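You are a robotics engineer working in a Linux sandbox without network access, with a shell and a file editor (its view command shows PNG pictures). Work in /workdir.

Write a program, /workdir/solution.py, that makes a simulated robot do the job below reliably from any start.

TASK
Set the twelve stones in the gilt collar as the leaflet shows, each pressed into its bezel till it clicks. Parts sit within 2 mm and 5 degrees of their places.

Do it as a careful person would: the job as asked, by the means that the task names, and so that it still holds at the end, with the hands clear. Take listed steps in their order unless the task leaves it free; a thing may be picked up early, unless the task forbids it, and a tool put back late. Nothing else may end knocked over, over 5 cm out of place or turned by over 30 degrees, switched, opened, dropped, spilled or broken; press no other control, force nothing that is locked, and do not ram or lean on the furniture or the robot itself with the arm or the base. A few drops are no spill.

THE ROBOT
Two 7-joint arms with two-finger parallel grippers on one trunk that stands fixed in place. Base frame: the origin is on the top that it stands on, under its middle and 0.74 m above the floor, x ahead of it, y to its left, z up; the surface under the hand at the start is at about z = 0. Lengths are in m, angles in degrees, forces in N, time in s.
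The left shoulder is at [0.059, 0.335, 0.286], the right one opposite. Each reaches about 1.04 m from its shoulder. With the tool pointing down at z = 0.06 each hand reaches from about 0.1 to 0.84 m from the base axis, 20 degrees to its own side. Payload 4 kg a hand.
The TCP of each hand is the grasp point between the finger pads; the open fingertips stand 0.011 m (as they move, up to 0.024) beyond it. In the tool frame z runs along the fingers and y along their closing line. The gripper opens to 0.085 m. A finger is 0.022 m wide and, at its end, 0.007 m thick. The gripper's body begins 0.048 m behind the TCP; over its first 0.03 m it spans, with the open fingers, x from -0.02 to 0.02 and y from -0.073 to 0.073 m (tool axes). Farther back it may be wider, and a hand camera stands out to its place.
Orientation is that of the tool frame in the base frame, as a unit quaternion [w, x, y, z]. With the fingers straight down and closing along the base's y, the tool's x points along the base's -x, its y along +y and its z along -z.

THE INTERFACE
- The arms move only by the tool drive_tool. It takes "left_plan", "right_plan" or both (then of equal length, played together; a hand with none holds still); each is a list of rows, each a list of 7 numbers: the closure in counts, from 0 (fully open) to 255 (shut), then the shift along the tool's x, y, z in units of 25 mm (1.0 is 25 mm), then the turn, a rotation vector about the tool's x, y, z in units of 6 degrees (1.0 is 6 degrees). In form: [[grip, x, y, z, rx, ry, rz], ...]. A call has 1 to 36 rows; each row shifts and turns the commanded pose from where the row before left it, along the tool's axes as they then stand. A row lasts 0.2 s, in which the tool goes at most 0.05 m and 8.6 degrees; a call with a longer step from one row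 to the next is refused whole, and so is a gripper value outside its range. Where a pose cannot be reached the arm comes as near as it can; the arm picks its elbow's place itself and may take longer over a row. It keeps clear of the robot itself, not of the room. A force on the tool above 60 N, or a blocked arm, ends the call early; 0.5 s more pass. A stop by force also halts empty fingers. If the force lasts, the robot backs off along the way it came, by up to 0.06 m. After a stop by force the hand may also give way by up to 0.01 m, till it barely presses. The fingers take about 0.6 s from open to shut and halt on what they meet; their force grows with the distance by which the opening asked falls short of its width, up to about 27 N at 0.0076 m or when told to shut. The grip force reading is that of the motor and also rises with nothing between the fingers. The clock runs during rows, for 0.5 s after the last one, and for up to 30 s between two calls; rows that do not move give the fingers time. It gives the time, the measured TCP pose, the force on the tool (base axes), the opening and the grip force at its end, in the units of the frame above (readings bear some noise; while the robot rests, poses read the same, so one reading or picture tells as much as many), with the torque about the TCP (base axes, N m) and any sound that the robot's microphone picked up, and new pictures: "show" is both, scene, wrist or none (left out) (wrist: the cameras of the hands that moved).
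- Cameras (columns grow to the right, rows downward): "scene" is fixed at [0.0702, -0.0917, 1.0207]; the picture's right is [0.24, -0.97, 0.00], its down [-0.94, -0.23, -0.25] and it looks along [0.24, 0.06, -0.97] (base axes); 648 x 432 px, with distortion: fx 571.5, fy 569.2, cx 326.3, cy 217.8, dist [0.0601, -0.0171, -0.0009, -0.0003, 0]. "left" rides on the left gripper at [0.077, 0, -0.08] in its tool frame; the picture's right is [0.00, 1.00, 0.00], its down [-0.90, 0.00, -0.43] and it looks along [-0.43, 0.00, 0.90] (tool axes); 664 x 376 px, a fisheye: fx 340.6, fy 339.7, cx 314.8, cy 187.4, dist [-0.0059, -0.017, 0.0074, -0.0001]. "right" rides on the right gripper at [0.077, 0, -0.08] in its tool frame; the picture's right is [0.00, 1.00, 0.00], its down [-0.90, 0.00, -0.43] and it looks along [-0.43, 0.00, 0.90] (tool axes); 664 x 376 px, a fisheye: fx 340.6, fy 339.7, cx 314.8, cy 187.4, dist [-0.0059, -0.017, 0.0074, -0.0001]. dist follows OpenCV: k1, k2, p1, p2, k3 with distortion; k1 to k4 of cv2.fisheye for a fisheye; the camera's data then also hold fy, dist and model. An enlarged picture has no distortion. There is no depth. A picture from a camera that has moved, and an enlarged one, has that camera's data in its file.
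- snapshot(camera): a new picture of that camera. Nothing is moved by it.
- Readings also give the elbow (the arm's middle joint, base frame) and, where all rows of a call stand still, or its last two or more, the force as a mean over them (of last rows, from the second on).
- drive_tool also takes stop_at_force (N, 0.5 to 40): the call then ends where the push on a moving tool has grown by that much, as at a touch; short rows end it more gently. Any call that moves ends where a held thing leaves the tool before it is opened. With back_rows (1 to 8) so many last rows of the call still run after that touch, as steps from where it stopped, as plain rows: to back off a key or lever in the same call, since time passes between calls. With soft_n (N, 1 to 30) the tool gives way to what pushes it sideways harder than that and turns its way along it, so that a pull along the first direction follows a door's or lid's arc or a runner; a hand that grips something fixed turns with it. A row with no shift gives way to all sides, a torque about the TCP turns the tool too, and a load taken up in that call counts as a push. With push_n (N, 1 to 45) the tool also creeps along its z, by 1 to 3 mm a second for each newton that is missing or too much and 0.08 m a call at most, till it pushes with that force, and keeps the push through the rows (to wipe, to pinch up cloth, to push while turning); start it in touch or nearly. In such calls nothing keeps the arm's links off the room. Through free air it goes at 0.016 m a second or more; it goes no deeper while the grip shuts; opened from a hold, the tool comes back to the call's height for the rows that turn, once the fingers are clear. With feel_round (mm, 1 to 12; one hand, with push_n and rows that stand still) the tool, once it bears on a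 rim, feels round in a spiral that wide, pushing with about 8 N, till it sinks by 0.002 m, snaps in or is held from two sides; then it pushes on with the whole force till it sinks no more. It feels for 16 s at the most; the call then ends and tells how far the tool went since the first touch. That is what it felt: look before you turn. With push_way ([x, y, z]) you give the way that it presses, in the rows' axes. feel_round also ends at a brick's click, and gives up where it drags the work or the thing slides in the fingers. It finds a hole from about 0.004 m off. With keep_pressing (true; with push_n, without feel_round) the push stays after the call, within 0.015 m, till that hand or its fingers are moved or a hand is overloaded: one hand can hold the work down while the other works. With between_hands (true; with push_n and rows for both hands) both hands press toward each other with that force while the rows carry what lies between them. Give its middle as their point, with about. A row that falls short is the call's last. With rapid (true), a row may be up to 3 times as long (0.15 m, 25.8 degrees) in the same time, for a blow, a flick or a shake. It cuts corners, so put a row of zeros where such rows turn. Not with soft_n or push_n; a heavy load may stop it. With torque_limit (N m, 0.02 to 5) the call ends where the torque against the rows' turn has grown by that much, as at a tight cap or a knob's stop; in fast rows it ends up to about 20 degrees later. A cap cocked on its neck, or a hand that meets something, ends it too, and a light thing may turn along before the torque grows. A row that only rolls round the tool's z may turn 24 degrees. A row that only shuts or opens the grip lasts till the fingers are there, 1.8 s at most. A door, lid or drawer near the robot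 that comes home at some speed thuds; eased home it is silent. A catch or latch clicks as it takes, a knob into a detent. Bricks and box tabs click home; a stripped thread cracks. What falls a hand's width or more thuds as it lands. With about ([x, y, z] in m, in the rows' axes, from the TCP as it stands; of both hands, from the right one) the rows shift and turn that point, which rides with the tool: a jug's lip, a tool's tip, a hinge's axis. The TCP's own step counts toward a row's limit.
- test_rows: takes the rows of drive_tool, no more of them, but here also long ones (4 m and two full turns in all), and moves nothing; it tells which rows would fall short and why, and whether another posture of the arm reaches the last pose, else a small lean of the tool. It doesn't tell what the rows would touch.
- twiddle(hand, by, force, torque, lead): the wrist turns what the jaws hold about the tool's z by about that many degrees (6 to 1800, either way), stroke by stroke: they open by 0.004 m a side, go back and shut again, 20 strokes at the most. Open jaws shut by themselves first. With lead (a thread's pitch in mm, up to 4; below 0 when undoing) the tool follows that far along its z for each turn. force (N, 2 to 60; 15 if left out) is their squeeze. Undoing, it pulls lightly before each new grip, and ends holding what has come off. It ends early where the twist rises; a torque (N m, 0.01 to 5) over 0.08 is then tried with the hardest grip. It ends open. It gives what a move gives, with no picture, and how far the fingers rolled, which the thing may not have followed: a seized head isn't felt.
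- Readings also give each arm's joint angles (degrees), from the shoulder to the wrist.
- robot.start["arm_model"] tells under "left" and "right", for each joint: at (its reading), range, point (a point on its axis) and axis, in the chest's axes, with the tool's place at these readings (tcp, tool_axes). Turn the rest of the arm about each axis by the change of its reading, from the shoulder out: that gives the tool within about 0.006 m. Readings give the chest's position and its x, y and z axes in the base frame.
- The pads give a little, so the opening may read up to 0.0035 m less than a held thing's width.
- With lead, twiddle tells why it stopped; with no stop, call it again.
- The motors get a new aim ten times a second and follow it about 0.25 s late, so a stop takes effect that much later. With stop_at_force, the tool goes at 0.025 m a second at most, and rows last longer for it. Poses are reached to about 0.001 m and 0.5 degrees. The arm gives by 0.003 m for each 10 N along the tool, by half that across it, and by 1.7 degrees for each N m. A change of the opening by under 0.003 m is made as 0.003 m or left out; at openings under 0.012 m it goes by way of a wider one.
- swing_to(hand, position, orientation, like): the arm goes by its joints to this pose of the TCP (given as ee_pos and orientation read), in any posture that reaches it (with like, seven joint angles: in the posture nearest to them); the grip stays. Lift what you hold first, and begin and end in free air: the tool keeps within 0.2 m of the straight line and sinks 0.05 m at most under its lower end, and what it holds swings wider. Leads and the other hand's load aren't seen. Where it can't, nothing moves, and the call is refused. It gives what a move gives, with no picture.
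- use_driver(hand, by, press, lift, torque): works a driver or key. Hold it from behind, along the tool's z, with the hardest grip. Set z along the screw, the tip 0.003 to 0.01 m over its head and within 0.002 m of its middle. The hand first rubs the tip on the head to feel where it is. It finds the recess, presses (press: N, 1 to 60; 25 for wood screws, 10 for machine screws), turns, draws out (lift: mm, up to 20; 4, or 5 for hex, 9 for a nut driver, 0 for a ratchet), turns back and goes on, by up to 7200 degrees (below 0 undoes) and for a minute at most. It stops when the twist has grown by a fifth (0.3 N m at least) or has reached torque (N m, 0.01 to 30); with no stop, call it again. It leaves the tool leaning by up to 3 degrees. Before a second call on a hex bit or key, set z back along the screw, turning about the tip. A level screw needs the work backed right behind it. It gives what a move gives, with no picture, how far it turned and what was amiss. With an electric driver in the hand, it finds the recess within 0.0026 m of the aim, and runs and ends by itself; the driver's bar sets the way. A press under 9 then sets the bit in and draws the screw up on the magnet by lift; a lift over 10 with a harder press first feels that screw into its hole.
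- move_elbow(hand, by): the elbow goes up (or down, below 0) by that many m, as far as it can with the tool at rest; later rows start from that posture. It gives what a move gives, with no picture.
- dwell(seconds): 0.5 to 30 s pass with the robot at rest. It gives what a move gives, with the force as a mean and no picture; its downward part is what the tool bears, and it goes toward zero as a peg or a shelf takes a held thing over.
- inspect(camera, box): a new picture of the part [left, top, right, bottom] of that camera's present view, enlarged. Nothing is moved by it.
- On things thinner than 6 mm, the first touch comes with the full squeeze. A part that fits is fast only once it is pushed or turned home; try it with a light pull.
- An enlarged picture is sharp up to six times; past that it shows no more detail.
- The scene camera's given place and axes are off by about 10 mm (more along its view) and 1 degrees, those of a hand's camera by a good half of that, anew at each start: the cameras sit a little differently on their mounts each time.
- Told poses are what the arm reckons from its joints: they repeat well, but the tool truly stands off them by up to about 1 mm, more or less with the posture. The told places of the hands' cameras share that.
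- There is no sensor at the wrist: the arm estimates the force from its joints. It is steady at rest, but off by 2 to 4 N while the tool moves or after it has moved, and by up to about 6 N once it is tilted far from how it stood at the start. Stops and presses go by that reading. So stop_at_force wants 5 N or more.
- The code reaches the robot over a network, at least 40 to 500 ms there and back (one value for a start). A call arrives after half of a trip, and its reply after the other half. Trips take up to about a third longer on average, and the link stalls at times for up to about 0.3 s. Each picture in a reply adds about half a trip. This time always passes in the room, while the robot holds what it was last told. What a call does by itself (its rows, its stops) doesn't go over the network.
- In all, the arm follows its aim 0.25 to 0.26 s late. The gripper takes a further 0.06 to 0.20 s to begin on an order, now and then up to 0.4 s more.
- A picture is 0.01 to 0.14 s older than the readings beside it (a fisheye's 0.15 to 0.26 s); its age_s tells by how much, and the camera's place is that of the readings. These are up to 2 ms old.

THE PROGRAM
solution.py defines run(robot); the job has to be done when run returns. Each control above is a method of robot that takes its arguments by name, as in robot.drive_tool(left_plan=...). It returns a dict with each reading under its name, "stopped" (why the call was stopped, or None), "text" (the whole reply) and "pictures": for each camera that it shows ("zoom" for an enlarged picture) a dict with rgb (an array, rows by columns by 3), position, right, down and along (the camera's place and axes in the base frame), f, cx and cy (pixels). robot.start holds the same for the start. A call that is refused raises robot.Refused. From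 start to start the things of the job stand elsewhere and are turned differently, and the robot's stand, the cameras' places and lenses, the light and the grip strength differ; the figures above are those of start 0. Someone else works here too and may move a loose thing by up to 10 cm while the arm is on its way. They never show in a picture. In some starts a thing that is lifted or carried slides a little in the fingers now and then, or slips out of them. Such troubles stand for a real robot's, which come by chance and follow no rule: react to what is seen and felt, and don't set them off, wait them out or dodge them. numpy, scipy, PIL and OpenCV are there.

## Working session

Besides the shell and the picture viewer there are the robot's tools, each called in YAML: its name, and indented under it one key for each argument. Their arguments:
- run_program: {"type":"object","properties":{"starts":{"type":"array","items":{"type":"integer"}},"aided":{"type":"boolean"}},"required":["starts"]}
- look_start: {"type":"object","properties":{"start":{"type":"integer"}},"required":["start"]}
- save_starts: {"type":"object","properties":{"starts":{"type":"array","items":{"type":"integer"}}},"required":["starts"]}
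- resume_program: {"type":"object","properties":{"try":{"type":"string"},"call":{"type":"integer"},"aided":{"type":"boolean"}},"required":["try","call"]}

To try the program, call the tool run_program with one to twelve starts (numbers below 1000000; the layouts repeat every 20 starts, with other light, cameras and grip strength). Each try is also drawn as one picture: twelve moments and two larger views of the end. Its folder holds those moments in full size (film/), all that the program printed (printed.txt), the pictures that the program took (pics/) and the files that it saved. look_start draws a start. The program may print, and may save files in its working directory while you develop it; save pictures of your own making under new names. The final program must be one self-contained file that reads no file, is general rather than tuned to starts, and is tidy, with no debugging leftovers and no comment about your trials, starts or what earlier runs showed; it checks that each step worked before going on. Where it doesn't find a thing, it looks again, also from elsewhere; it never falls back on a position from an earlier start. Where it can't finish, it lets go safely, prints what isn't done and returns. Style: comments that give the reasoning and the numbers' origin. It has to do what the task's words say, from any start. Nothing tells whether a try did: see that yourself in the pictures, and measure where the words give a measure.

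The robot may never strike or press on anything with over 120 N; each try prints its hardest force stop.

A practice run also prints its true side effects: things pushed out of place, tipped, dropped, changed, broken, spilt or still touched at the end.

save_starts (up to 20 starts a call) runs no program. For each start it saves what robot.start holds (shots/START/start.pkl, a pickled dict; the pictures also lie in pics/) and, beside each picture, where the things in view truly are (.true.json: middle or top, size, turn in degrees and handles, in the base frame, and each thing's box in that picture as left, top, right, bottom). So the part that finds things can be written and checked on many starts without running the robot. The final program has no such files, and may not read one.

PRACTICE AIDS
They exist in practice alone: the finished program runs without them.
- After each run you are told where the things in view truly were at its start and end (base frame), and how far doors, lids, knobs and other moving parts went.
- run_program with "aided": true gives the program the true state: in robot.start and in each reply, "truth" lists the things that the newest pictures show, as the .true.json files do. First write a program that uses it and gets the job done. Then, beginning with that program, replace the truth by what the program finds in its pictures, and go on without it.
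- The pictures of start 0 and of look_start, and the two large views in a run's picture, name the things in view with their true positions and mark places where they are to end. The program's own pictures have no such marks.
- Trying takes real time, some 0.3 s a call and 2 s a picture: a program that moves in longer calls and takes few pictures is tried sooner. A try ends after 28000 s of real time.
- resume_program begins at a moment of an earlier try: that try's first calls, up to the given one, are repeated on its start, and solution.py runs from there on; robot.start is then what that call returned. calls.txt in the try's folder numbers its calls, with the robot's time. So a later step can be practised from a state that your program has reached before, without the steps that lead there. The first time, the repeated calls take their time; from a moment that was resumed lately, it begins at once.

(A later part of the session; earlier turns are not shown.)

```bash
cd /workdir && cat src/p3_stone.py src/p4_arm.py
```

```text
Stone = namedtuple('Stone', 'kind foot')


def disc_mean(image, outer, inner=0.0):
    """The mean over a disc or ring round each pixel; radii in pixels."""
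    span = np.arange(-int(outer), int(outer) + 1)
    radius = np.hypot(*np.meshgrid(span, span))
    weights = ((radius <= outer) & (radius >= inner)).astype(np.float32)
    return cv2.filter2D(image, -1, weights / weights.sum())


def spot_stones(view, round_about, half):
    """Blobs of a stone's colour and size in a map of the table, as (score, stone)."""
    points = table_map(round_about, half, MM, 9 * MM)
    pixels = view.project(points)
    maps = {kind: sample(m, pixels) for kind, m in colour_maps(view.rgb).items()}
    found = []
    for kind, colour in maps.items():
        radius = kind.radius / MM
        score = disc_mean(colour, radius) - 2 * disc_mean(colour, radius + 12, radius + 7)
        peaks = (score > 0.35) & (score >= cv2.dilate(score, np.ones((21, 21))))
        found += [(score[k], Stone(kind, points[k] * [1, 1, 0])) for k in zip(*np.nonzero(peaks))]
    return found


def best_shift(view, points, across, reach, signed):
    """The level shift, within reach, that lays an outline best on the picture's edges, and how
    clear these are on average (0 to 1). Each point counts by at most 1, so that a few strong
    edges of other things cannot outvote it. signed: brightness rises along across."""
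    blur = max(0.9, 0.13 * view.pixels_per_mm(points.mean(0)))
    image = cv2.GaussianBlur(np.log(view.rgb.astype(np.float32) + 15), (0, 0), blur)
    slopes = [np.gradient(image, axis=axis) * blur for axis in (1, 0)]
    pixels = view.project(points)
    per_shift = np.stack([view.project(points + MM * way) - pixels for way in np.eye(3)[:2]]) / MM
    best = np.zeros(2)
    for half, step in ((reach, 0.2 * MM), (0.25 * MM, 0.05 * MM)):
        span = np.arange(-half, half + step / 2, step)
        shifts = best + grid(span, span)
        moved = pixels + np.tensordot(shifts, per_shift, 1)
        rise = sum(sample(slope, moved) * part[:, None] for slope, part in zip(slopes, across.T))
        rise = rise.mean(-1) if signed else norm(rise) / np.sqrt(3)
        score = (rise / (abs(rise) + 0.03)).mean(1)
        best = shifts[score.argmax()]
    return np.r_[best, 0], float(score.max())


def stone_outline(view, stone):
    """The points of an upright stone that bound it in the picture, and the way out at each."""
    radius, height = stone.kind.radius, stone.kind.height
    arc = np.linspace(0, 1.5, 12)
    rings = [(radius, 0), *zip(radius * np.cos(arc), STONE_WALL + (height - STONE_WALL) * np.sin(arc))]
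    surface = stone.foot + np.concatenate([circle(96) * r + UP * z for r, z in rings])
    outward = circle(64)[:, :2]
    return surface[(view.project(surface) @ outward.T).argmax(0)], outward


def fit_stone(view, stone, reach):
    """The stone where its outline fits the picture best, and how clear that outline is."""
    shift, score = best_shift(view, *stone_outline(view, stone), reach, signed=False)
    return Stone(stone.kind, stone.foot + shift), score


def bezel_edges(view, kind, middle):
    """The edges of a bezel's inner wall, which is darker than both its rim and its floor, on the
    side away from the camera: their points, and the level way to the brighter side."""
    outward = circle(48)
    sight = middle - view.origin
    outward = outward[outward @ sight / -sight[2] > 0.08]
    points = [middle + outward * (kind.radius + MOUTH) + UP * (RIM - FLOOR),
              middle + outward * (kind.radius + THROAT)]
    return np.concatenate(points), np.concatenate([outward, -outward])


# ---------------------------------------------------------------------------------- planning

class Room:
    """What a hand and its arm must keep clear of: the table, boxes, upright posts and rods."""

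    def __init__(self):
        self.boxes, self.posts, self.rods = [], [], []

    def add_box(self, origin, axes, low, high):
        low, high = np.array(low), np.array(high)
        self.boxes.append((origin + axes @ (low + high) / 2, axes, (high - low) / 2))

    def add_post(self, foot, radius, top):
        self.posts.append((foot[0], foot[1], radius, top))

    def add_trunk(self):
        """The trunk's foot, neck, plate and pole, measured in pictures."""
        self.add_post((0, 0), 0.05, 0.048)
        self.add_post((0, 0), 0.04, 0.09)
        self.add_box(np.zeros(3), np.eye(3), (-0.14, -0.028, 0.088), (0.077, 0.028, 0.11))
        self.rods.append((np.array([-0.005, 0, 0.11]), np.array([-0.25, 0, 0.95]), 0.028))

    def add_jig(self, jig):
        self.add_box(jig.origin, jig.axes, -BOARD, BOARD)
        self.add_post(jig.to_base([DISC_U, 0, 0]), DISC_RADIUS, JIG_TOP)
        for side in (1, -1):   # the four stops, 64 mm long and 13 mm wide
            u, v = np.sort(side * np.array([0.106, 0.12])), (-0.033, 0.033)
            self.add_box(jig.origin, jig.axes, (u[0], v[0], 0), (u[1], v[1], JIG_TOP))
            self.add_box(jig.origin, jig.axes, (v[0], u[0], 0), (v[1], u[1], JIG_TOP))

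    def add_easel(self, foot, right, left):
        """A leaning face like the leaflet's, with all that is behind it."""
        axes = foot.axes @ Rotation.from_euler('y', LEAFLET_LEAN, degrees=True).as_matrix()
        length = LEAFLET_HEIGHT / np.cos(np.radians(LEAFLET_LEAN))
        self.add_box(foot.origin, axes, (0, right, -0.1), (0.2, left, length))

    def distance(self, points):
        """From each point to the nearest thing; below 0 inside it."""
        x, y, z = np.moveaxis(points, -1, 0)
        nearest = z.copy()
        for middle, axes, half in self.boxes:
            out = abs((points - middle) @ axes) - half
            nearest = np.minimum(nearest, norm(np.maximum(out, 0)) + np.minimum(out.max(-1), 0))
        for post_x, post_y, radius, top in self.posts:
            aside, over = np.hypot(x - post_x, y - post_y) - radius, z - top
            outside = (aside > 0) & (over > 0)
            nearest = np.minimum(nearest, np.where(outside, np.hypot(aside, over),
                                                   np.maximum(aside, over)))
        for start, end, radius in self.rods:
            nearest = np.minimum(nearest, rod_distance(points, start, end) - radius)
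        return nearest

    def hides(self, points, eye):
        """Whether something stands between the points and a camera."""
        share = np.linspace(0.04, 1, 60)[:, None, None]
        return (self.distance(points + (eye - points) * share) < 0).any(0)


def rod_distance(points, start, end):
    way = end - start
    share = ((points - start) * way).sum(-1) / (way * way).sum(-1)
    return norm(points - start - np.clip(share, 0, 1)[..., None] * way)


def hand_body(opening):
    """The hand as balls [x, y, z, radius] in the tool frame, from the description and from
    pictures of one hand taken by the other. The radii hold a margin, 1 mm at the fingers."""
    half, tip = opening / 2 / MM, tip_reach(opening) / MM
    balls = [(0, 0, -z, 43) for z in (80, 110, 140, 170, 200, 230, 260)]
    balls += [(0, 0, -310, 62), (-42, 0, -102, 31), (82, 0, -100, 31), (55, 0, -105, 24)]
    for side in (1, -1):
        for back, thick in ((0, 7), (10, 7.5), (20, 12)):
            balls += [(x, side * (half + y), tip - back, 1)
                      for x in (-11, -4, 4, 11) for y in (0, thick)]
        balls += [(x, side * (half + 13), tip - back, 16) for x in (-7, 7) for back in (34, 50)]
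        balls += [(0, side * (half / 2 + 32), -50, 25), (0, side * 48, -75, 26),
                  (55, side * 22, -155, 33)]
    return np.array(balls) * MM


def hand_gap(poses, body, room):
    """The clearance of the hand alone at each pose."""
    centres = poses[:, None, :3] + body[:, :3] @ tool_axes(poses).transpose(0, 2, 1)
    return (room.distance(centres) - body[:, 3]).min(1)


class Arm:
    """One arm's kinematics, for many postures at once. Joint angles are in radians."""
    LINK_RADIUS = 0.06
    LIMIT_MARGIN = np.radians(5)

    def __init__(self, start, name):
        model = start['arm_model'][name]
        chest, axes = np.array(start['chest position']), np.array(start['chest axes'])
        self.home = np.radians(model['at'])
        self.low, self.high = np.radians(model['range']).T
        self.points = np.array(model['point']) @ axes + chest
        self.axes = unit(np.array(model['axis']) @ axes)
        self.tcp = np.array(model['tcp']) @ axes + chest
        self.tool = Rotation.from_matrix((np.array(model['tool_axes']) @ axes).T).as_matrix()
        self.column = np.array([*self.points[0, :2], self.points[1, 2]])
        self.dice = np.random.default_rng(0)

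    def forward(self, angles):
        """The TCP, the tool's axes, and each joint's point and axis."""
        turn, shift = np.tile(np.eye(3), (len(angles), 1, 1)), np.zeros((len(angles), 3))
        points, axes = [], []
        for point, axis, angle in zip(self.points, self.axes, (angles - self.home).T):
            points.append(turn @ point + shift)
            axes.append(turn @ axis)
            turn = turn @ Rotation.from_rotvec(np.outer(angle, axis)).as_matrix()
            shift = points[-1] - turn @ point
        return turn @ self.tcp + shift, turn @ self.tool, np.stack(points, 1), np.stack(axes, 1)

    def approach(self, angles, poses, steps):
        """Steps of least joint motion toward the poses, which is how the robot follows rows.
        Returns the angles, and whether they are there and clear of the joints' ends."""
        for step in range(steps + 1):
            tcp, tool, points, axes = self.forward(angles)
            twist = Rotation.from_matrix(tool_axes(poses) @ tool.transpose(0, 2, 1)).as_rotvec()
            error = np.hstack([poses[:, :3] - tcp, twist])
            if step == steps:
                return angles, (norm(error) < 0.002) & (self.slack(angles) > self.LIMIT_MARGIN)
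            effect = np.concatenate([np.cross(axes, tcp[:, None] - points), axes], -1)
            square = effect.transpose(0, 2, 1) @ effect + 1e-5 * np.eye(6)
            change = (effect @ np.linalg.solve(square, error[..., None]))[..., 0]
            angles = angles + change / np.maximum(1, abs(change).max(1, keepdims=True) / 0.4)

    def may_reach(self, poses):
        """The elbow's range keeps the wrist, 0.31 m behind the TCP, in a shell round the shoulder."""
        span = norm(poses[:, :3] - 0.31 * tool_axes(poses)[..., 2] - self.column)
        return (span > 0.275) & (span < 0.72)

    def slack(self, angles):
        return np.minimum(angles - self.low, self.high - angles).min(1)

    def postures(self, poses):
        """A posture for each pose, from a random one with the elbow up, and whether it is good."""
        spread = np.array([0.8, 0.5, 0.8, 0.3, 0.6, 0.4, 3.0])
        angles = self.home + spread * self.dice.normal(size=(len(poses), 7))
        angles, _ = self.approach(angles, poses, 25)
        return self.approach(np.radians(wrap(np.degrees(angles))), poses, 0)

    def gap(self, angles, body, room):
        """The clearance of hand and arm from the room, and of the hand from the upper arm."""
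        tcp, tool, points, _ = self.forward(angles)
        centres = tcp[:, None] + body[:, :3] @ tool.transpose(0, 2, 1)
        shoulder, elbow, wrist = points[:, 1:2], points[:, 3:4], points[:, 5:6]
        share = np.linspace(0, 1, 7)[:, None]
        links = np.concatenate([shoulder + (elbow - shoulder) * share[3:],
                                elbow + (wrist - elbow) * share[1:-1]], 1)
        free = np.minimum(room.distance(centres), rod_distance(centres, shoulder, elbow) - 0.05)
        return np.minimum((free - body[:, 3]).min(1), room.distance(links).min(1) - self.LINK_RADIUS)

    def trace(self, angles, routes, body, room):
        """Follow each route (a row of poses) from its posture. Returns the last postures and a
        cost: joint travel, nearness to the joints' ends, and infinity where it does not go."""
        angles, cost = angles.copy(), np.zeros(len(angles))
        slack, gap = self.slack(angles), self.gap(angles, body, room)
        for start, end in zip(routes.transpose(1, 0, 2), routes.transpose(1, 0, 2)[1:]):
            way = end - start
            counts = np.ceil(np.maximum(norm(way[:, :3]) / 0.025, norm(way[:, 3:]) / 12))
            for step in range(1, int(counts.max()) + 1):
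                live = np.flatnonzero(np.isfinite(cost) & (counts >= step))
                if len(live) == 0:
                    break
                poses = start[live] + way[live] * (step / counts[live, None])
                moved, good = self.approach(angles[live], poses, 2)
                needed = np.minimum(gap[live] - 0.2 * MM, 0)   # a hand that is too near may leave
                gap[live] = self.gap(moved, body, room)
                good &= gap[live] > needed
                cost[live] += np.where(good, 0.15 * abs(moved - angles[live]).max(1), np.inf)
                angles[live] = moved
                slack[live] = np.minimum(slack[live], self.slack(moved))
        return angles, cost + 0.5 * ramp(slack, np.radians(25), 0) + self.awkwardness(angles)

    def awkwardness(self, angles):
        """A low elbow comes near the things on the table, and a twisted arm soon runs out of turn."""
        elbow = self.forward(angles)[2][:, 3]
        twist = abs(angles[:, [0, 2, 4]]).max(1)
        return ramp(elbow[:, 2] - self.column[2], 0.25, 0.0) + ramp(twist, 1.9, 3.0)

    def swing_is_clear(self, start, end, body, room):
        """A swing moves all joints evenly; it keeps 15 mm more than rows do once under way."""
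        share = np.linspace(0, 1, 31)[1:]
        gaps = self.gap(start + np.outer(share, end - start), body, room)
        return (gaps > 0.015 * ramp(np.minimum(share, 1 - share), 0, 0.2)).all()


# ------------------------------------------------------------------------------------ moving

class Hand:
    """One hand of the robot: its rows, its camera, and getting it from place to place."""

    def __init__(self, robot, name):
        self.robot, self.name = robot, name
        self.arm = Arm(robot.start, name)
        self.reading = robot.start
        self.lens = robot.start['pictures'][name]
        self.mount = np.zeros(6)
        self.jig = None             # where this hand's camera sees the jig, once calibrated
        self.parked = None          # the arm's angles when it was last out of the way
        self.opening = FULL_OPENING
        self.squeeze = False
        self.aim = self.measured()  # rows go on from the commanded pose, which is not told
        self.aim_is_stale = False

    def read(self, name):
        return np.array(self.reading[f'{self.name}_{name}'])

    def measured(self):
        w, x, y, z = self.read('orientation')
        return self.read('ee_pos'), Rotation.from_quat([x, y, z, w])

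    def pose(self):
        axes = self.aim[1].as_matrix()
        turn = np.arctan2([-axes[0, 1], axes[2, 0]], [axes[1, 1], -axes[2, 2]])
        return np.r_[self.aim[0], np.degrees(turn)]

    def angles(self):
        return np.radians(self.read('joint angles'))

    def closure(self):
        return 255 if self.squeeze else round(255 * (1 - self.opening / FULL_OPENING))

    def rows_to(self, poses, stride, degrees=7.5):
        """Rows through the poses, of at most stride and degrees each, and the aim after each."""
        rows, aims, (place, turn) = [], [], self.aim
        start = self.pose()
        for end in poses:
            count = int(np.ceil(max(norm(end[:3] - start[:3]) / stride,
                                    norm(end[3:] - start[3:]) / degrees, 1e-3)))
            for pose in np.linspace(start, end, count + 1)[1:]:
                aims.append((pose[:3], Rotation.from_matrix(tool_axes(pose))))
                shift = turn.inv().apply(pose[:3] - place) / 0.025
                twist = (turn.inv() * aims[-1][1]).as_rotvec(degrees=True) / 6
                rows.append([self.closure(), *shift.tolist(), *twist.tolist()])
                place, turn = aims[-1]
            start = end
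        return rows, aims

    def drive(self, rows, **options):
        self.reading = self.robot.drive_tool(**{f'{self.name}_plan': rows}, **options)
        return self.reading['stopped']

    def rest(self, count=1, **options):
        return self.drive([[self.closure(), 0, 0, 0, 0, 0, 0]] * count, **options)

    def follow(self, poses, stride, **options):
        """Drive through the poses, whose yaws go on from the present one. Returns why the robot
        stopped, or None."""
        rows, aims = self.rows_to(poses, stride)
        for first in range(0, len(rows), 36):
            stopped = self.drive(rows[first:first + 36], **options)
            if stopped:
                self.aim, self.aim_is_stale = self.measured(), True
                return stopped
        self.aim = aims[-1]
        return None

    def move(self, pose, stride=0.02, **options):
        """Drive straight to a pose, by the shorter turn."""
        pose, yaw = np.array(pose), self.pose()[3]
        pose[3] = yaw + wrap(pose[3] - yaw)
        return self.follow([pose], stride, **options)

    def settle(self):
        """In free air, pull the supposed aim toward the measured pose. Friction scatters that by
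        half a millimetre, so it is followed fully only when the aim is known to be off."""
        place, turn = self.measured()
        far = self.aim_is_stale or norm(place - self.aim[0]) > 1.5 * MM
        gain = 1.0 if far else 0.3
        twist = (self.aim[1].inv() * turn).as_rotvec()
        self.aim = (self.aim[0] + gain * (place - self.aim[0]),
                    self.aim[1] * Rotation.from_rotvec(gain * twist))
        self.aim_is_stale = False

    def rise(self, by):
        stopped = self.move(raised(self.pose(), by))
        self.settle()
        return stopped

    def open_to(self, opening):
        self.opening, self.squeeze = opening, False
        self.rest()

    def shut(self):
        self.squeeze = True
        self.rest()
        self.opening = float(self.read('width'))

    def ways_by_rows(self, routes, hub):
        """Ways to each route's first pose: either way round in yaw; level or over a height;
        straight, or bent over the hub or to a side. Returns the ways, their routes' numbers and
        a cost for the detour. A load stays as low as it can."""
        here, ways, numbers, costs = self.pose(), [], [], []
        for number, goal in enumerate(routes[:, 0]):
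            short = wrap(goal[3] - here[3])
            middle = (here[:2] + goal[:2]) / 2
            aside = 0.1 * unit(np.cross(UP, goal[:3] - here[:3]))[:2]
            bends = [(middle, 0, 0), (hub[:2], 0, 0.1)]
            if self.squeeze:
                bends += [(middle + aside, 0, 0.15), (middle - aside, 0, 0.15), (hub[:2], 0.2, 3)]
            else:
                bends += [(middle, 0.2, 0.1), (hub[:2], 0.36, 0.2)]
            for turn in (short, short - np.copysign(360, short)):
                end = np.r_[goal[:3], here[3] + turn, goal[4]]
                for place, height, cost in bends:
                    way = np.array([here, here, (here + end) / 2, end, end])
                    way[1:4, 2] = max(here[2], end[2], height)
                    way[2, :2] = place
                    ways.append(way)
                    numbers.append(number)
                    costs.append(cost)
        return np.array(ways), np.array(numbers), np.array(costs)

    def options_by_swing(self, routes, costs, room, body):
        """Postures from which the routes can be followed, as (cost, route's number, angles),
        cheapest first."""
        numbers = np.arange(360) % len(routes)
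        angles, good = self.arm.postures(routes[numbers, 0])
        good &= self.arm.gap(angles, body, room) > 0
        if not good.any():
            return []
        numbers, angles = numbers[good], angles[good]
        total = costs[numbers] + self.arm.trace(angles, routes[numbers], body, room)[1]
        total += 0.15 * abs(angles - self.angles()).max(1)
        return [(total[k], numbers[k], angles[k]) for k in total.argsort() if np.isfinite(total[k])]

    def swing(self, pose, angles):
        x, y, z, w = Rotation.from_matrix(tool_axes(pose)).as_quat().tolist()
        try:
            self.reading = self.robot.swing_to(hand=self.name, position=pose[:3].tolist(),
                                               orientation=[w, x, y, z],
                                               like=np.degrees(angles).tolist())
        except self.robot.Refused:
            return False
        self.aim, self.aim_is_stale = (pose[:3], Rotation.from_matrix(tool_axes(pose))), False
        return True

    def can_follow(self, poses):
        """Whether the robot, too, finds these poses in reach, tried in long rows."""
        rows, _ = self.rows_to(poses, 0.1, 25)
        reply = self.robot.test_rows(**{f'{self.name}_plan': rows[:36]})
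        return 'fall short' not in reply['text']

    def reach(self, routes, costs, room, hub):
        """Go to the first pose of a route that the arm can follow to its end, the cheapest that
        it finds. Rows are preferred; a swing changes the posture. Returns the route's number."""
        body, stride = hand_body(self.opening), 0.02 if self.squeeze else 0.04
        for lift in (0.0, 0.1, 0.12):
            if lift:   # a swing may be clear from higher up
                up = np.array([[self.pose(), raised(self.pose(), lift)]])
                if np.isinf(self.arm.trace(self.angles()[None], up, body, room)[1][0]):
                    break
                self.arrive(self.follow(up[0, 1:], stride), up[0, 1])
            ways, numbers, detours = self.ways_by_rows(routes[:24], hub)
            onward = routes[numbers, 1:] - routes[numbers, :1] + ways[:, -1:]
            starts = np.tile(self.angles(), (len(ways), 1))
            total = costs[numbers] + detours + self.arm.trace(
                starts, np.concatenate([ways, onward], 1), body, room)[1]
            options = [(total[k], numbers[k], ways[k]) for k in total.argsort()[:4]
                       if np.isfinite(total[k])]
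            swing_cost = 3.0 if self.squeeze else 0.7
            if not options or options[0][0] > costs.min() + swing_cost + 0.4:
                options += [(cost + swing_cost, number, angles) for cost, number, angles
                            in self.options_by_swing(routes, costs, room, body)[:40]]
            for _, number, way in sorted(options, key=lambda option: option[0]):
                goal = routes[number, 0]
                if way.ndim == 2 and self.can_follow(way[1:]):
                    self.arrive(self.follow(straightened(way), stride), goal)
                    return number
                if (way.ndim == 1 and self.arm.swing_is_clear(self.angles(), way, body, room)
                        and self.swing(goal, way)):
                    self.arrive(self.reading['stopped'], goal)
                    return number
        raise Trouble(f'the {self.name} arm finds no clear way to {routes[0, 0, :3].round(3)}')

    def arrive(self, stopped, goal):
        self.settle()
        if stopped or norm(self.read('ee_pos') - goal[:3]) > 0.006:
            raise Trouble(f'the {self.name} hand stopped on its way: {stopped or "it fell short"}')

    def look(self, box=None):
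        """A picture from the hand's camera: the whole, or the box enlarged."""
        if box is None:
            return View(self.robot.snapshot(camera=self.name)['pictures'][self.name], self.mount)
        reply = self.robot.inspect(camera=self.name, box=[int(edge) for edge in box])
        return View(reply['pictures']['zoom'], self.mount)

    def look_round(self, point, half):
        """An enlarged picture of what lies within about half (m) of a point."""
        place, turn = self.measured()
        down = np.cross(CAMERA_ALONG, [0, 1, 0])
        now = dict(self.lens, position=place + turn.apply(CAMERA), right=turn.apply([0, 1, 0]),
                   down=turn.apply(down), along=turn.apply(CAMERA_ALONG))
        view = View(now, self.mount)
        size = np.array(view.rgb.shape[1::-1])
        pixels = min(half / MM * view.pixels_per_mm(point), size[1] / 2)
        middle = np.clip(view.project(point), pixels, size - pixels)
        return self.look([*(middle - pixels), *(middle + pixels)])

    def in_own_way(self, points, eye):
        """Whether the fingers stand between the points and this hand's camera."""
        place, turn = self.measured()
        eye, points = turn.inv().apply(eye - place), turn.inv().apply(points - place)
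        x, y, z = np.moveaxis(eye + unit(points - eye) * np.linspace(0.05, 0.16, 45)[:, None, None], -1, 0)
        outside = abs(y) - self.opening / 2
        return ((abs(x) < 0.02) & (z < tip_reach(self.opening) + 0.002)
                & (outside > -0.002) & (outside < 0.03)).any(0)


def straightened(way):
    """The poses of a way after its first, without those that repeat the one before."""
    keep = [end for start, end in zip(way, way[1:]) if abs(end - start).max() > 1e-4]
    return keep or [way[-1]]
```

```bash
cd /workdir && cat src/p5_job.py
```

```text
# ----------------------------------------------------------------------------------- the job

# Where the camera looks for stones, in the jig's frame: u, v, height, and the hand's yaw. The
# first four cover the table round the jig; the rest see it again from other sides and nearer.
SURVEY = [(0.05, -0.2, 0.35, 0), (-0.17, -0.18, 0.35, 0), (-0.17, 0.18, 0.35, 0),
          (0.05, 0.2, 0.35, 0), (0.1, 0.0, 0.33, 0), (-0.12, 0.0, 0.4, 0),
          (-0.05, -0.33, 0.3, 90), (-0.2, -0.12, 0.28, 90), (-0.2, 0.12, 0.28, 90),
          (-0.05, 0.33, 0.3, 90), (-0.3, -0.15, 0.35, 0), (-0.3, 0.15, 0.35, 0)]


class Job:
    def __init__(self, robot):
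        self.robot = robot
        self.hands = [Hand(robot, 'right'), Hand(robot, 'left')]
        self.hand = None      # the one at work; the other is parked
        self.jig = None
        self.leaflet = None
        self.loose = []       # the stones seen lying about
        self.done = []        # the bezels whose stones have clicked home
        self.held = None      # the foot of the held stone, in the tool frame

    # ---- the room

    def other(self, hand):
        return self.hands[hand is self.hands[0]]

    def room(self, hand, but=None):
        """All that is known to be in the hand's way once it is at work, but one stone."""
        room = Room()
        room.add_trunk()
        for each in self.hands:
            column = each.arm.column
            room.add_post(column, 0.05, column[2])
            room.rods.append((column - 0.02 * UP, column + 0.02 * UP, 0.075))
        other = self.other(hand)
        angles = other.parked if other is self.hand else other.angles()
        if angles is not None:
            tcp, tool, points, _ = other.arm.forward(angles[None])
            chain = [*points[0, [1, 3, 5]], tcp[0], tcp[0] + tool[0] @ CAMERA]
            room.rods += [(start, end, 0.07) for start, end in zip(chain, chain[1:])]
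        if self.jig is None:
            return room
        jig = self.jig
        room.add_jig(jig)
        # The wall is behind the leaflet, and other work stands along it and far to the sides.
        room.add_box(jig.origin, jig.axes, (0.355, -2, 0), (2, 2, 2))
        room.add_easel(Frame(*jig.to_base([0.2 if self.leaflet else 0.14, 0, 0])[:2], jig.yaw), -2, 2)
        for near, far in ((0.46, 2), (-2, -0.46)):
            room.add_easel(Frame(*jig.to_base([0.16, 0, 0])[:2], jig.yaw), near, far)
        for near, far in ((0.58, 2), (-2, -0.58)):
            room.add_box(jig.origin, jig.axes, (-2, near, 0), (2, far, 0.2))
        if self.leaflet:
            room.add_easel(self.leaflet, -LEAFLET_HALF_WIDTH, LEAFLET_HALF_WIDTH)
        for stone in self.loose + [Stone(bezel.kind, self.seat(bezel)) for bezel in self.done]:
            if stone is not but:
                room.add_post(stone.foot, stone.kind.radius, stone.foot[2] + stone.kind.height)
        return room

    def seat(self, bezel):
        """The middle of a bezel's floor."""
        return self.jig.to_base([bezel.u, bezel.v, FLOOR])

    def reach(self, hand, routes, costs, but=None):
        """Take the hand to the start of one of the routes; returns that route."""
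        order = [k for k in np.argsort(costs) if hand.arm.may_reach(routes[k]).all()][:60]
        if not order:
            raise Trouble(f'{routes[0, 0, :3].round(3)} is out of the {hand.name} arm\'s reach')
        hub = self.jig.to_base([-0.03, 0, 0]) if self.jig else np.array([0.35, 0, 0])
        routes = routes[order]
        return routes[hand.reach(routes, costs[order], self.room(hand, but), hub)]

    def park(self, hand):
        """Take a hand up and out to its own side."""
        side = np.sign(hand.arm.column[1])
        choices = grid((90, 70, 110, 130, 50), (0.38, 0.28), np.arange(0, 360, 60))
        bearing, radius, yaw = np.radians(choices[:, 0]), choices[:, 1], choices[:, 2]
        poses = np.column_stack([hand.arm.column[0] + radius * np.cos(bearing),
                                 hand.arm.column[1] + radius * np.sin(bearing) * side,
                                 np.full(len(yaw), 0.42), yaw, 0 * yaw])
        clear = hand_gap(poses, hand_body(FULL_OPENING), self.room(hand)) > 0.02
        costs = abs(choices[:, 0] - 90) / 50 + (0.38 - radius) * 4
        self.reach(hand, poses[clear, None], costs[clear])
        hand.parked = hand.angles()

    def use(self, hand):
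        """Make a hand the one at work."""
        if hand is not self.hand:
            self.park(self.other(hand))
            self.hand = hand
        if hand.jig is None:
            self.calibrate()
        self.jig = hand.jig

    # ---- looking

    def aim_camera(self, target, distance, yaws, pitch):
        """Point the camera at a target, with the hand at or near one of the yaws."""
        choices = grid(yaws, (0, 15, -15, 30, -30), (0, 12, -12))
        turns = np.column_stack([self.jig.yaw + choices[:, 0] + choices[:, 1], pitch + choices[:, 2]])
        poses = poses_for(target, turns, CAMERA + distance * CAMERA_ALONG)
        self.reach(self.hand, poses[:, None], abs(choices[:, 1:]).sum(1) / 40)

    def locate_jig(self):
        """Find the jig roughly: in the first pictures, or else from raised and turned hands."""
        def search(pictures):
            return max((find_jig(View(picture), Frame(0.35, 0, 0), 0.35, np.arange(-180, 180, 5))
                        for picture in pictures), key=lambda match: match[1])

        jig, score = search(self.robot.start['pictures'].values())
        for hand in self.hands:
            hand.rise(0.1)
        for turn in (0, 25, -50):
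            if score > 0.7:
                break
            for hand in self.hands:
                hand.move(hand.pose() + [-0.04, 0, 0, turn, 8])
            jig, score = search([hand.look().picture for hand in self.hands]
                                + [self.robot.snapshot(camera='scene')['pictures']['scene']])
        if score < 0.55:
            raise Trouble('the jig is not in sight')
        self.jig = jig

    def calibrate(self):
        """Find the camera's true mount, and the jig, from views of the felt with the hand turned
        and leaning in different ways."""
        hand, sights = self.hand, []
        hand.open_to(FULL_OPENING)
        for yaw, pitch, distance in ((0, 20, 0.3), (60, 0, 0.27), (120, 25, 0.3), (170, 5, 0.28),
                                     (90, 10, 0.32), (30, 10, 0.33), (0, 0, 0.3)):
            middle = self.jig.to_base([0, 0, BOARD[2]])
            try:
                self.aim_camera(middle, distance, (yaw, -yaw), pitch)
            except Trouble:
                continue
            picture = hand.look_round(middle, 0.16).picture
            edges = measure_felt(picture, hand.mount, self.jig)
            if edges is None:
                continue
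            sights.append((picture, edges))
            hand.mount, self.jig, misfit = fit_mount(sights, self.jig)
            if len(sights) >= 4 and misfit < 1.0:
                hand.jig = self.jig
                return
        raise Trouble(f'the {hand.name} camera does not get enough clear views of the jig')

    def locate_leaflet(self):
        """Without a sure match, the room keeps the leaflet's place free right behind the jig."""
        for left, pitch in ((0, -12), (0.08, -20), (-0.08, -5)):
            self.aim_camera(self.jig.to_base([0.2, left, 0.12]), 0.4, (0,), pitch)
            foot, score = find_leaflet(self.hand.look(), self.jig)
            if score > 0.4:
                self.leaflet = foot
                return

    def note_stones(self, view, middle, half):
        """Add the stones that a picture shows within half (m) of a point to the loose ones."""
        raise NotImplementedError

    def look_from(self, u, v, height, yaw):
        """Look down on the table from about this place in the jig's frame."""
        choices = grid((0, 180), (0, 20, -20), (0, 0.06), (1, 0.7))
        places = np.column_stack([u + 0 * choices[:, 0], v * choices[:, 3], height + choices[:, 2]])
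        # At a pitch of 15 degrees the part of the picture that is free of the fingers faces down.
        turns = np.column_stack([self.jig.yaw + yaw + choices[:, 0] + choices[:, 1], 15 + 0 * places[:, 0]])
        poses = poses_for(self.jig.to_base(places), turns, CAMERA)
        costs = abs(choices[:, 1]) / 50 + choices[:, 2] * 6 + (1 - choices[:, 3]) * 2
        self.reach(self.hand, poses[:, None], costs)
        middle = self.hand.lens['cx']
        view = self.hand.look([middle - 205, 0, middle + 205, 310])
        self.note_stones(view, view.origin, 0.3)

    def missing(self):
        wanted = [bezel.kind for bezel in BEZELS if bezel not in self.done]
        seen = [stone.kind for stone in self.loose]
        return [kind for kind in KINDS if seen.count(kind) < wanted.count(kind)]

    def survey(self, at_least=0):
        """Look over the table till all stones that are still to be set are seen."""
        self.hand.open_to(FULL_OPENING)
        for number, viewpoint in enumerate(SURVEY):
            if number >= at_least and not self.missing():
                return
            try:
                self.look_from(*viewpoint)
            except Trouble:
                continue

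    # ---- taking a stone

    def grasps(self, hand, stone):
        """Routes (over the stone, at the stone) for gripping it, and their costs. Where room is
        tight the pads sit off its middle, or the hand leans, which means a second grip later."""
        yaw, pitch, offset = grid(np.arange(0, 360, 15), np.arange(-40, 41, 10), (0, 3, -3, 6, -6)).T
        opening = 2 * stone.kind.radius + 12 * MM
        tips = np.column_stack([offset * MM, 0 * yaw, tip_reach(2 * stone.kind.radius) + 0 * yaw])
        poses = poses_for(stone.foot + TIP_HEIGHT * UP, np.column_stack([yaw, pitch]), tips)
        routes = np.stack([raised(poses, CARRY_HEIGHT - stone.foot[2]), poses], 1)
        room, body = self.room(hand, stone), hand_body(opening)
        gaps = np.minimum(hand_gap(poses, body, room), hand_gap(routes[:, 0], body, room))
        costs = (0.08 * abs(offset) + (pitch != 0) * (1.5 + 0.02 * abs(pitch))
                 + 1.5 * ramp(gaps, 4 * MM, 0) + abs(wrap(yaw - hand.pose()[3])) / 2000)
        good = (gaps > 0) & hand.arm.may_reach(poses) & hand.arm.may_reach(routes[:, 0])
        order = [k for k in np.argsort(costs) if good[k]][:60]
        return routes[order], costs[order]

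    def choose(self, kind):
        """The stone of this kind, and the hand, with the easiest grip."""
        best = (np.inf, None, None)
        for hand in (self.hand, self.other(self.hand)):
            change = 0 if hand is self.hand else 1.0
            for stone in self.loose:
                if stone.kind is not kind or best[0] < change + 1.0:
                    continue
                routes, costs = self.grasps(hand, stone)
                if len(routes) == 0:
                    continue
                options = hand.options_by_swing(routes, costs, self.room(hand, stone),
                                                hand_body(2 * kind.radius + 12 * MM))
                if options and options[0][0] + change < best[0]:
                    best = (options[0][0] + change, stone, hand)
        if best[1] is None:
            raise Trouble(f'no {kind.name} stone is seen where a hand can grip it')
        return best[1:]

    def forget(self, stone):
        self.loose = [each for each in self.loose if each is not stone]

    def go_over(self, stone):
        routes, costs = self.grasps(self.hand, stone)
        if len(routes) == 0:
            raise Trouble(f'there is no room to grip the {stone.kind.name} stone')
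        return self.reach(self.hand, routes, costs, stone)

    def look_again(self, stone):
        """The stone as seen from right above it, for it may have been moved; None if it is gone."""
        self.forget(stone)
        view = self.hand.look_round(stone.foot, 0.055)
        self.note_stones(view, stone.foot, 0.07)
        near = [each for each in self.loose
                if each.kind is stone.kind and norm(each.foot - stone.foot) < 0.02]
        return near[0] if near else None

    def pick(self, stone):
        """Grip the stone and lift it to the carrying height."""
        hand, kind = self.hand, stone.kind
        hand.open_to(2 * kind.radius + 12 * MM)
        self.go_over(stone)
        stone = self.look_again(stone)
        if stone is None:
            raise Trouble(f'the {kind.name} stone is no longer where it was')
        over, at = self.go_over(stone)
        if hand.move(at, stride=5 * MM, stop_at_force=8):
            hand.move(over)
            raise Trouble(f'the fingers met something on the way down to the {kind.name} stone')
        hand.settle()
        hand.shut()
        self.forget(stone)
        if abs(hand.opening - 2 * kind.radius) > 2 * MM:
            hand.open_to(2 * kind.radius + 12 * MM)
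            hand.move(over)
            raise Trouble(f'the fingers did not close on the {kind.name} stone')
        self.held = self.see_in_hand(stone)
        hand.move(over)
        self.check_grip(kind)

    def see_in_hand(self, stone):
        """Where the foot of the gripped stone, still standing, is in the tool frame."""
        place, turn = self.hand.measured()
        across = turn.apply([0, 1, 0])
        centred = Stone(stone.kind, stone.foot - across * (across @ (stone.foot - place)))
        stone, _ = fit_stone(self.hand.look_round(centred.foot + 7 * MM * UP, 0.022), centred, 2 * MM)
        return turn.inv().apply(stone.foot - place)

    def check_grip(self, kind):
        if abs(self.hand.read('width') - 2 * kind.radius) > 2 * MM:
            self.held = None
            raise Trouble(f'the {kind.name} stone slipped out of the fingers')

    def put_down(self, kind):
        """Stand the held stone on a free part of the table, where a plain grip can take it."""
        hand = self.hand
        spots = self.jig.to_base(grid(np.arange(-0.2, 0.07, 0.03), np.arange(-0.3, 0.31, 0.03), [0]))
        room = self.room(hand)
        upright = np.column_stack([spots + 0.03 * UP, np.zeros((len(spots), 2))])
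        low = np.array([room.distance(spots + way * 0.035 + 0.01 * UP) for way in circle(12)]).min(0)
        free = ((low > 0.009) & (room.distance(spots + 0.01 * UP) > 0.009)
                & (room.distance(spots + 0.12 * UP) > 0.1) & hand.arm.may_reach(upright))
        here = hand.pose()
        spots = spots[free][np.argsort(norm(spots[free] - here[:3]))[:5]]
        if len(spots) == 0:
            raise Trouble('there is no free place to put a stone down')
        number, yaw = grid(range(len(spots)), here[3] + np.arange(-180, 180, 30)).T
        places = spots[number.astype(int)]
        poses = poses_for(places, np.column_stack([yaw, here[4] + 0 * yaw]), self.held)
        routes = np.stack([raised(poses, CARRY_HEIGHT), poses], 1)
        over, at = self.reach(hand, routes, 0.05 * number + abs(yaw - here[3]) / 1000)
        self.check_grip(kind)
        hand.move(raised(at, 8 * MM))
        hand.move(raised(at, -3 * MM), stride=1.5 * MM, stop_at_force=5)
        place, turn = hand.measured()
        self.loose.append(Stone(kind, (place + turn.apply(self.held)) * [1, 1, 0]))
        hand.open_to(2 * kind.radius + 12 * MM)
        self.held = None
        hand.move(over)
        hand.settle()

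    # ---- setting a stone

    def carry_to(self, bezel):
        """Carry the stone to just short of its bezel, so that the camera sees both, with the
        fingers turned to where they have most room beside the neighbours."""
        hand, seat = self.hand, self.seat(bezel)
        turns = grid(np.arange(0, 360, 15), [0])
        seated = poses_for(seat, turns, self.held)
        gaps = hand_gap(seated, hand_body(2 * bezel.kind.radius + 5 * MM), self.room(hand))
        short = poses_for(seat, turns, self.held + [2 * bezel.kind.radius - 5 * MM, 0, 0])
        lift = CARRY_HEIGHT - FLOOR
        routes = np.stack([raised(short, lift), raised(seated, lift), raised(seated, 2 * MM)], 1)
        good = gaps > 0
        if not good.any():
            raise Trouble(f'there is no room for the fingers at the {bezel.kind.name} bezel')
        self.reach(hand, routes[good], 2 * ramp(gaps[good], 4 * MM, 0))
        self.check_grip(bezel.kind)

    def see_bezel(self, bezel):
        """The middle of the bezel's floor, from one picture with the held stone in it."""
        hand, seat = self.hand, self.seat(bezel)
        view = hand.look_round(seat, 0.045)
        points, brighter = bezel_edges(view, bezel.kind, seat)
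        shift, _ = best_shift(view, points, edge_normals(view, points, brighter)[1], 3 * MM, True)
        return seat + shift

    def foot_height(self):
        place, turn = self.hand.measured()
        return (place + turn.apply(self.held))[2]

    def heard_click(self):
        return any(word in str(self.hand.reading.get('heard')) for word in ('snap', 'click'))

    def press(self):
        """Push harder step by step till the click; then take the push off. The arm gives by
        0.3 mm for each newton, so its aim is that far too deep by then."""
        hand, clicked = self.hand, self.heard_click()
        for force in (15, 25, 35, 45):
            if clicked:
                break
            hand.rest(8, push_n=force)
            clicked = self.heard_click()
        spring = 0.3 * MM * max(hand.read('ft_force')[2], 0)
        hand.drive([[hand.closure(), 0, 0, -spring / 0.05, 0, 0, 0]] * 2)
        hand.aim, hand.aim_is_stale = hand.measured(), True
        return clicked or self.heard_click()

    def insert(self, bezel):
        """Lower the held stone into its bezel and press it home."""
        hand, kind = self.hand, bezel.kind
        self.carry_to(bezel)
        seated = poses_for(self.see_bezel(bezel), hand.pose()[None, 3:], self.held)[0]
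        hand.follow([raised(seated, CARRY_HEIGHT - FLOOR), raised(seated, 9 * MM)], 0.01)
        self.check_grip(kind)
        hand.settle()
        hand.move(raised(seated, -3 * MM), stride=1.2 * MM, stop_at_force=6)
        self.check_grip(kind)
        if self.foot_height() > RIM - 0.8 * MM:
            hand.rest(8, push_n=10, feel_round=3)
        if not self.press():
            hand.move(raised(seated, CARRY_HEIGHT - FLOOR), stride=0.01)
            hand.settle()
            raise Trouble(f'the {kind.name} stone did not click')
        hand.open_to(2 * kind.radius + 5 * MM)
        self.held = None
        self.done.append(bezel)
        hand.rise(0.04)

    def fill(self, bezel):
        """Set one stone, beginning anew from what is seen whenever a step fails."""
        kind = bezel.kind
        for _ in range(8):
            try:
                if self.held is not None:
                    self.put_down(kind)
                if not any(stone.kind is kind for stone in self.loose):
                    self.survey()
                stone, hand = self.choose(kind)
                self.use(hand)
                self.pick(stone)
                if abs(hand.pose()[4]) < 3:
                    self.insert(bezel)
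                    return
            except Trouble as trouble:
                print(f'Trying again: {trouble}.')
        raise Trouble(f'a {kind.name} stone could not be set')

    def work(self):
        self.locate_jig()
        # The arm that stands farther from the wall has more room.
        self.use(min(self.hands, key=lambda hand: round(self.jig.from_base(hand.arm.column)[0], 1)))
        self.locate_leaflet()
        self.survey(at_least=4)
        for bezel in BEZELS:
            self.fill(bezel)

    def finish(self):
        if self.hand is not None:
            self.hand.rise(0.08)


def run(robot):
    job = Job(robot)
    try:
        job.work()
    except Trouble as trouble:
        print(f'Stopped: {trouble}.')
    job.finish()
    left = [bezel.kind.name for bezel in BEZELS if bezel not in job.done]
    print(f'Not set: {", ".join(left)}.' if left else 'All twelve stones clicked home.')
```

```bash
cd /workdir && cat dev/build.py dev/hook.py dev/aid.py dev/lg.py dev/mock.py dev/truth.py dev/x1.py; ls runs shots
```

```text
import sys,glob
src=''.join(open(f).read() for f in sorted(glob.glob('/workdir/src/p*.py')))
open('/workdir/dev/sol.py','w').write(src)
if len(sys.argv)>1:
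    open('/workdir/solution.py','w').write(src+''.join('\n\n'+open('/workdir/dev/'+h).read() for h in sys.argv[1:] if h!='final'))
# ---- development only: logging
import pickle, sys, traceback
np.set_printoptions(precision=4, suppress=True, linewidth=170)
LOG = []; JOB = []
class Proxy:
    def __init__(s, r): s.r = r; s.start = r.start; s.Refused = r.Refused; s.truth = r.start.get('truth'); s.n = 0
    def __getattr__(s, name):
        def call(**k):
            fr = [f.name for f in traceback.extract_stack()[:-1] if f.name not in ('call', 'drive', 'follow', 'run', '_run', 'work', '<module>', 'look', 'look_round')][-3:]
            s.n += 1
            try: rep = getattr(s.r, name)(**k)
            except s.Refused as e: print(s.n, 'REFUSED', name, fr, e); raise
            if 'truth' in rep: s.truth = rep['truth']
            if name in ('drive_tool', 'swing_to'):
                h = k.get('hand') or ('left' if 'left_plan' in k else 'right')
                o = {a: b for a, b in k.items() if a in ('push_n', 'stop_at_force', 'feel_round')}
                print(s.n, '%.0f' % rep['time_s'], '/'.join(fr), h[0], 'swing' if name == 'swing_to' else len(k[h + '_plan']), o or '', np.array(rep[h + '_ee_pos']), 'F', rep[h + '_ft_force'], 'w', rep[h + '_width'], rep[h + '_finger_force'],
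                      'q', np.round(rep[h + '_joint angles']).astype(int).tolist(), 'STOP ' + rep['stopped'] if rep['stopped'] else '', 'HEARD %s' % rep['heard'] if rep.get('heard') else '', flush=True)
                if 'feel_round' in k: print('    ', [l for l in rep['text'].split('\n') if 'fe' in l[:12] or 'touch' in l])
            elif name == 'test_rows' and 'short' in rep['text']: print(s.n, 'TEST', rep['text'][:300])
            return rep
        return call
_look = Hand.look
def look(s, box=None):
    v = _look(s, box); j = JOB[0]
    fr = [f.name for f in traceback.extract_stack()[:-1] if f.name != 'look_round'][-1]
    pic = dict(v.picture); pic['rgb'] = cv2.imencode('.png', pic['rgb'])[1]
    p, R = s.measured()
    LOG.append(dict(n=s.robot.n, tag=fr, hand=s.name, pic=pic, mount=s.mount.copy(), p=p, R=R.as_matrix(), opening=s.opening, held=j.held, jig=j.jig.values if j.jig else None,
                    leaflet=j.leaflet.values if j.leaflet else None, truth=s.robot.truth, done=len(j.done), loose=[(t.kind.name, t.foot) for t in j.loose],
                    q={h.name: h.angles() for h in j.hands}))
    return v
Hand.look = look
def spy(owner, name, show):
    f = owner[name] if isinstance(owner, dict) else getattr(owner, name)
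    def g(*a, **k):
        r = f(*a, **k); print('   >', name, show(r, *a)); return r
    owner.__setitem__(name, g) if isinstance(owner, dict) else setattr(owner, name, g)
G = globals()
spy(G, 'fit_mount', lambda r, *a: (r[0] * 1000, r[1].values, r[2]))
spy(G, 'find_leaflet', lambda r, *a: (r[0].values, r[1]))
spy(G, 'measure_felt', lambda r, *a: r and r[0].mean())
spy(G, 'best_shift', lambda r, *a: (r[0][:2] * 1000, round(r[1], 2)))
spy(Job, 'see_in_hand', lambda r, *a: r * 1000)
spy(Job, 'choose', lambda r, *a: (r[0].kind.name, r[0].foot, r[1].name))
spy(Job, 'foot_height', lambda r, *a: round((r - FLOOR) * 1000, 2))
_run = run
_init = Job.__init__
def init(s, robot): _init(s, robot); JOB.append(s)
Job.__init__ = init
def run(robot):
    try: _run(Proxy(robot))
    finally: pickle.dump((LOG, {k: v for k, v in robot.start.items()}), open('log.pkl', 'wb'))
def note_stones(s, view, middle, half):
    for t in s.robot.truth:
        for k in KINDS:
            if t['name'] == k.name + ' stone':
                foot = np.array([*t['centre'][:2], t['foot_top_z'][0]])
                if t['tilt'] > 5: print('   TILTED', t)
                if any(norm(s.seat(b) - foot) < 0.005 for b in s.done): continue
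                if norm((foot - middle)[:2]) > half * 1.2: continue
                s.loose = [e for e in s.loose if norm(e.foot - foot) > 0.01] + [Stone(k, foot)]
Job.note_stones = note_stones
import sys,pickle,glob; sys.path.insert(0,'/workdir/dev')
from sol import *
np.set_printoptions(precision=3,suppress=True,linewidth=170)
KN={k.name:k for k in KINDS}
def load(run,*tags):
    f=glob.glob(f'/workdir/runs/{int(run):03d}_*/log.pkl')[0]; L,st=pickle.load(open(f,'rb')); out=[]
    for e in L:
        if tags and e['tag'] not in tags: continue
        e['pic']=dict(e['pic'],rgb=cv2.imdecode(e['pic']['rgb'],1)); e['view']=View(e['pic'],e['mount']); e['J']=Frame(*e['jig']) if e['jig'] is not None else None; e['run']=run; e['start']=st
        out.append(e)
    return out
def dots(im,uv,c,r=1.3):
    for u,v in uv:
        if abs(u)<5000 and abs(v)<5000: cv2.circle(im,(int(u*16),int(v*16)),int(r*16),c,-1,cv2.LINE_AA,4)
def text(im,s,y=22,sc=.7):
    cv2.putText(im,s,(4,y),0,sc,(0,0,0),4); cv2.putText(im,s,(4,y),0,sc,(255,255,0),1)
def mont(ims,cols,name='a',size=500,h=None):
    h=h or size
    ims=[cv2.resize(i,(size,h),interpolation=cv2.INTER_AREA) for i in ims]
    while len(ims)%cols: ims.append(ims[0]*0)
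    cv2.imwrite(f'/workdir/tmp/{name}.png',np.vstack([np.hstack(ims[i:i+cols]) for i in range(0,len(ims),cols)])[:,:,::-1])
def tstones(e):
    return [(Stone(KN[t['name'].split()[0]],np.array([*t['centre'][:2],t['foot_top_z'][0]])),t) for t in e['truth'] or [] if t['name'].endswith(' stone')]
"""kinematics-only mock: checks the planner on all layouts"""
import sys,time,pickle; sys.path.insert(0,'/workdir/dev')
import sol; from sol import *; from truth import things
np.set_printoptions(precision=3,suppress=True,linewidth=160)
class Mock:
    class Refused(Exception): pass
    def __init__(s,n):
        s.start=pickle.load(open(f'/workdir/shots/{n}/start.pkl','rb')); s.r={k:v for k,v in s.start.items() if k!='pictures'}; s.t=0; s.sw=0
        s.arm={h:Arm(s.start,h) for h in('left','right')}; s.q={h:s.arm[h].home.copy() for h in s.arm}
        s.aim={h:(np.array(s.r[h+'_ee_pos']),Rotation.from_quat(np.roll(s.r[h+'_orientation'],-1))) for h in s.arm}; s.w=0
    def upd(s,h):
        p,R=s.aim[h]; s.r=dict(s.r); s.r[h+'_ee_pos']=p; s.r[h+'_orientation']=np.roll(R.as_quat(),1); s.r[h+'_joint angles']=np.degrees(s.q[h]); s.r['stopped']=None; return s.r
    def drive_tool(s,**k):
        h='left' if 'left_plan' in k else 'right'; p,R=s.aim[h]
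        for r in k[h+'_plan']:
            assert norm(np.array(r[1:4]))<=2 and norm(np.array(r[4:]))*6<=8.6
            p=p+R.apply(r[1:4])*.025; R=R*Rotation.from_rotvec(np.array(r[4:])*6,degrees=True); M=R.as_matrix()
            pose=np.r_[p,np.degrees(np.arctan2([-M[0,1],M[2,0]],[M[1,1],-M[2,2]]))]
            q,ok=s.arm[h].approach(s.q[h][None],pose[None],3); s.q[h]=q[0]; s.t+=.2
            if s.arm[h].slack(q)[0]<0: print('   LIMIT',h,np.degrees(q))
        s.t+=.9; s.aim[h]=(p,R); s.upd(h); s.r[h+'_width']=s.w if r[0]==255 else .0852*(1-r[0]/255); s.r['heard']='snap' if 'push_n' in k else None; return s.r
    def test_rows(s,**k): return {'text':''}
    def swing_to(s,hand,position,orientation,like):
        s.t+=abs(np.degrees(s.q[hand])-like).max()/20+1; s.sw+=1
        s.q[hand]=np.radians(like); s.aim[hand]=(np.array(position),Rotation.from_quat(np.roll(orientation,-1))); return s.upd(hand)
class J(Job):
    def __init__(s,r,n,jit=0):
        super().__init__(r); T=things(n); s.log=[]
        c=[t for t in T if t['name']=='gilt collar'][0]; l=[t for t in T if t['name']=='leaflet'][0]
        s.tj=Frame(*c['centre'][:2],c['yaw']+90); f=Frame(*l['centre'][:2],l['yaw']+90); s.tl=Frame(*f.to_base([-.094,0,0])[:2],f.yaw)
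        s.ts=[Stone(k,np.array([*t['centre'][:2],0])) for t in T for k in KINDS if t['name']==k.name+' stone']
        if len(s.ts)<12: s.ts.append(Stone(RED,np.array([0.2,-0.3,0])))
    def locate_jig(s):
        for h in s.hands: h.rise(.1)
        s.jig=s.tj
    def calibrate(s):
        s.hand.open_to(FULL_OPENING)
        for yaw,pitch,d in ((0, 20, 0.3), (60, 0, 0.27), (120, 25, 0.3), (170, 5, 0.28)):
            try: s.aim_camera(s.jig.to_base([0,0,.015]),d,(yaw,-yaw),pitch)
            except Trouble as t: print('   cal',yaw,t)
        s.hand.jig=s.jig
    def locate_leaflet(s):
        s.aim_camera(s.jig.to_base([0.2, 0, 0.12]), 0.4, (0,), -12); s.leaflet=s.tl; s.loose=list(s.ts)
    def note_stones(s,*a): pass
    def look_from(s,*a):
        try: super().look_from(*a)
        except Trouble as t: print('   survey',a,t)
    def look_again(s,st): s.robot.w=2*st.kind.radius; return st
    def see_in_hand(s,st):
        p,R=s.hand.measured(); h=R.inv().apply(st.foot-p); pi=s.hand.pose()[4]
        s.log.append(s.hand.name[0]+(('%+d'%round(pi)) if abs(pi)>3 else '')+('o%d'%round(h[0]*1000) if abs(pi)<3 and abs(h[0])>.001 else '')); return h
    def see_bezel(s,b):
        if s.hand.pose()[2]>.09: print('   high')
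        return s.seat(b)
    def foot_height(s): return 0
Hand.look=lambda s,box=None: View(s.lens)
if __name__=='__main__':
  for n in map(int,sys.argv[1:]):
    t0=time.time(); r=Mock(n); j=J(r,n)
    try: j.work()
    except Trouble as t: print('STOP',t)
    print(n,len(j.done),'sim',round(r.t),'swings',r.sw,'cpu',round(time.time()-t0),*j.log,flush=True)
import json,glob,numpy as np
def things(s):
    out={}
    for c in ('scene','left','right'):
        for t in json.load(open(f'/workdir/shots/{s}/pics/000_{c}.true.json'))['things']:
            out.setdefault((t['name'],tuple(np.round(t.get('centre',t.get('top',[0,0,0])),3))),t)
    return list(out.values())
def work(s):
    s.locate_jig(); s.use(s.hands[0]); s.locate_leaflet(); s.survey(at_least=2)
    h=s.hand; h.open_to(FULL_OPENING)
    note_stones(s,None,np.array([.3,0,0]),1)
    for xy in [(0.297,-0.332),(0.476,-0.336),(0.373,-0.195),(0.328,-0.184),(0.305,0.164),(0.323,0.287)]:
        st=[t for t in s.loose if norm(t.foot[:2]-xy)<.01]
        if not st: continue
        st=st[0]
        for pitch,z in ((-55,0.045),(-25,0.04)):
            turns=grid(np.arange(0,360,15),[pitch])
            poses=poses_for(st.foot+z*UP,turns,[0,0,0.0])
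            ok=hand_gap(poses,hand_body(FULL_OPENING),s.room(h))>0
            try: s.reach(h,poses[ok,None],np.zeros(ok.sum()))
            except Trouble as t: print(t); continue
            h.look_round(st.foot+.008*UP,0.021)
            h.rise(0.08)
Job.work=work
runs:
002_start1
003_start0
004_start0
005_start0
006_start0
007_start0
008_start0

shots:
0
1
10
11
12
13
14
15
16
17
18
19
2
3
4
5
6
7
8
9
```

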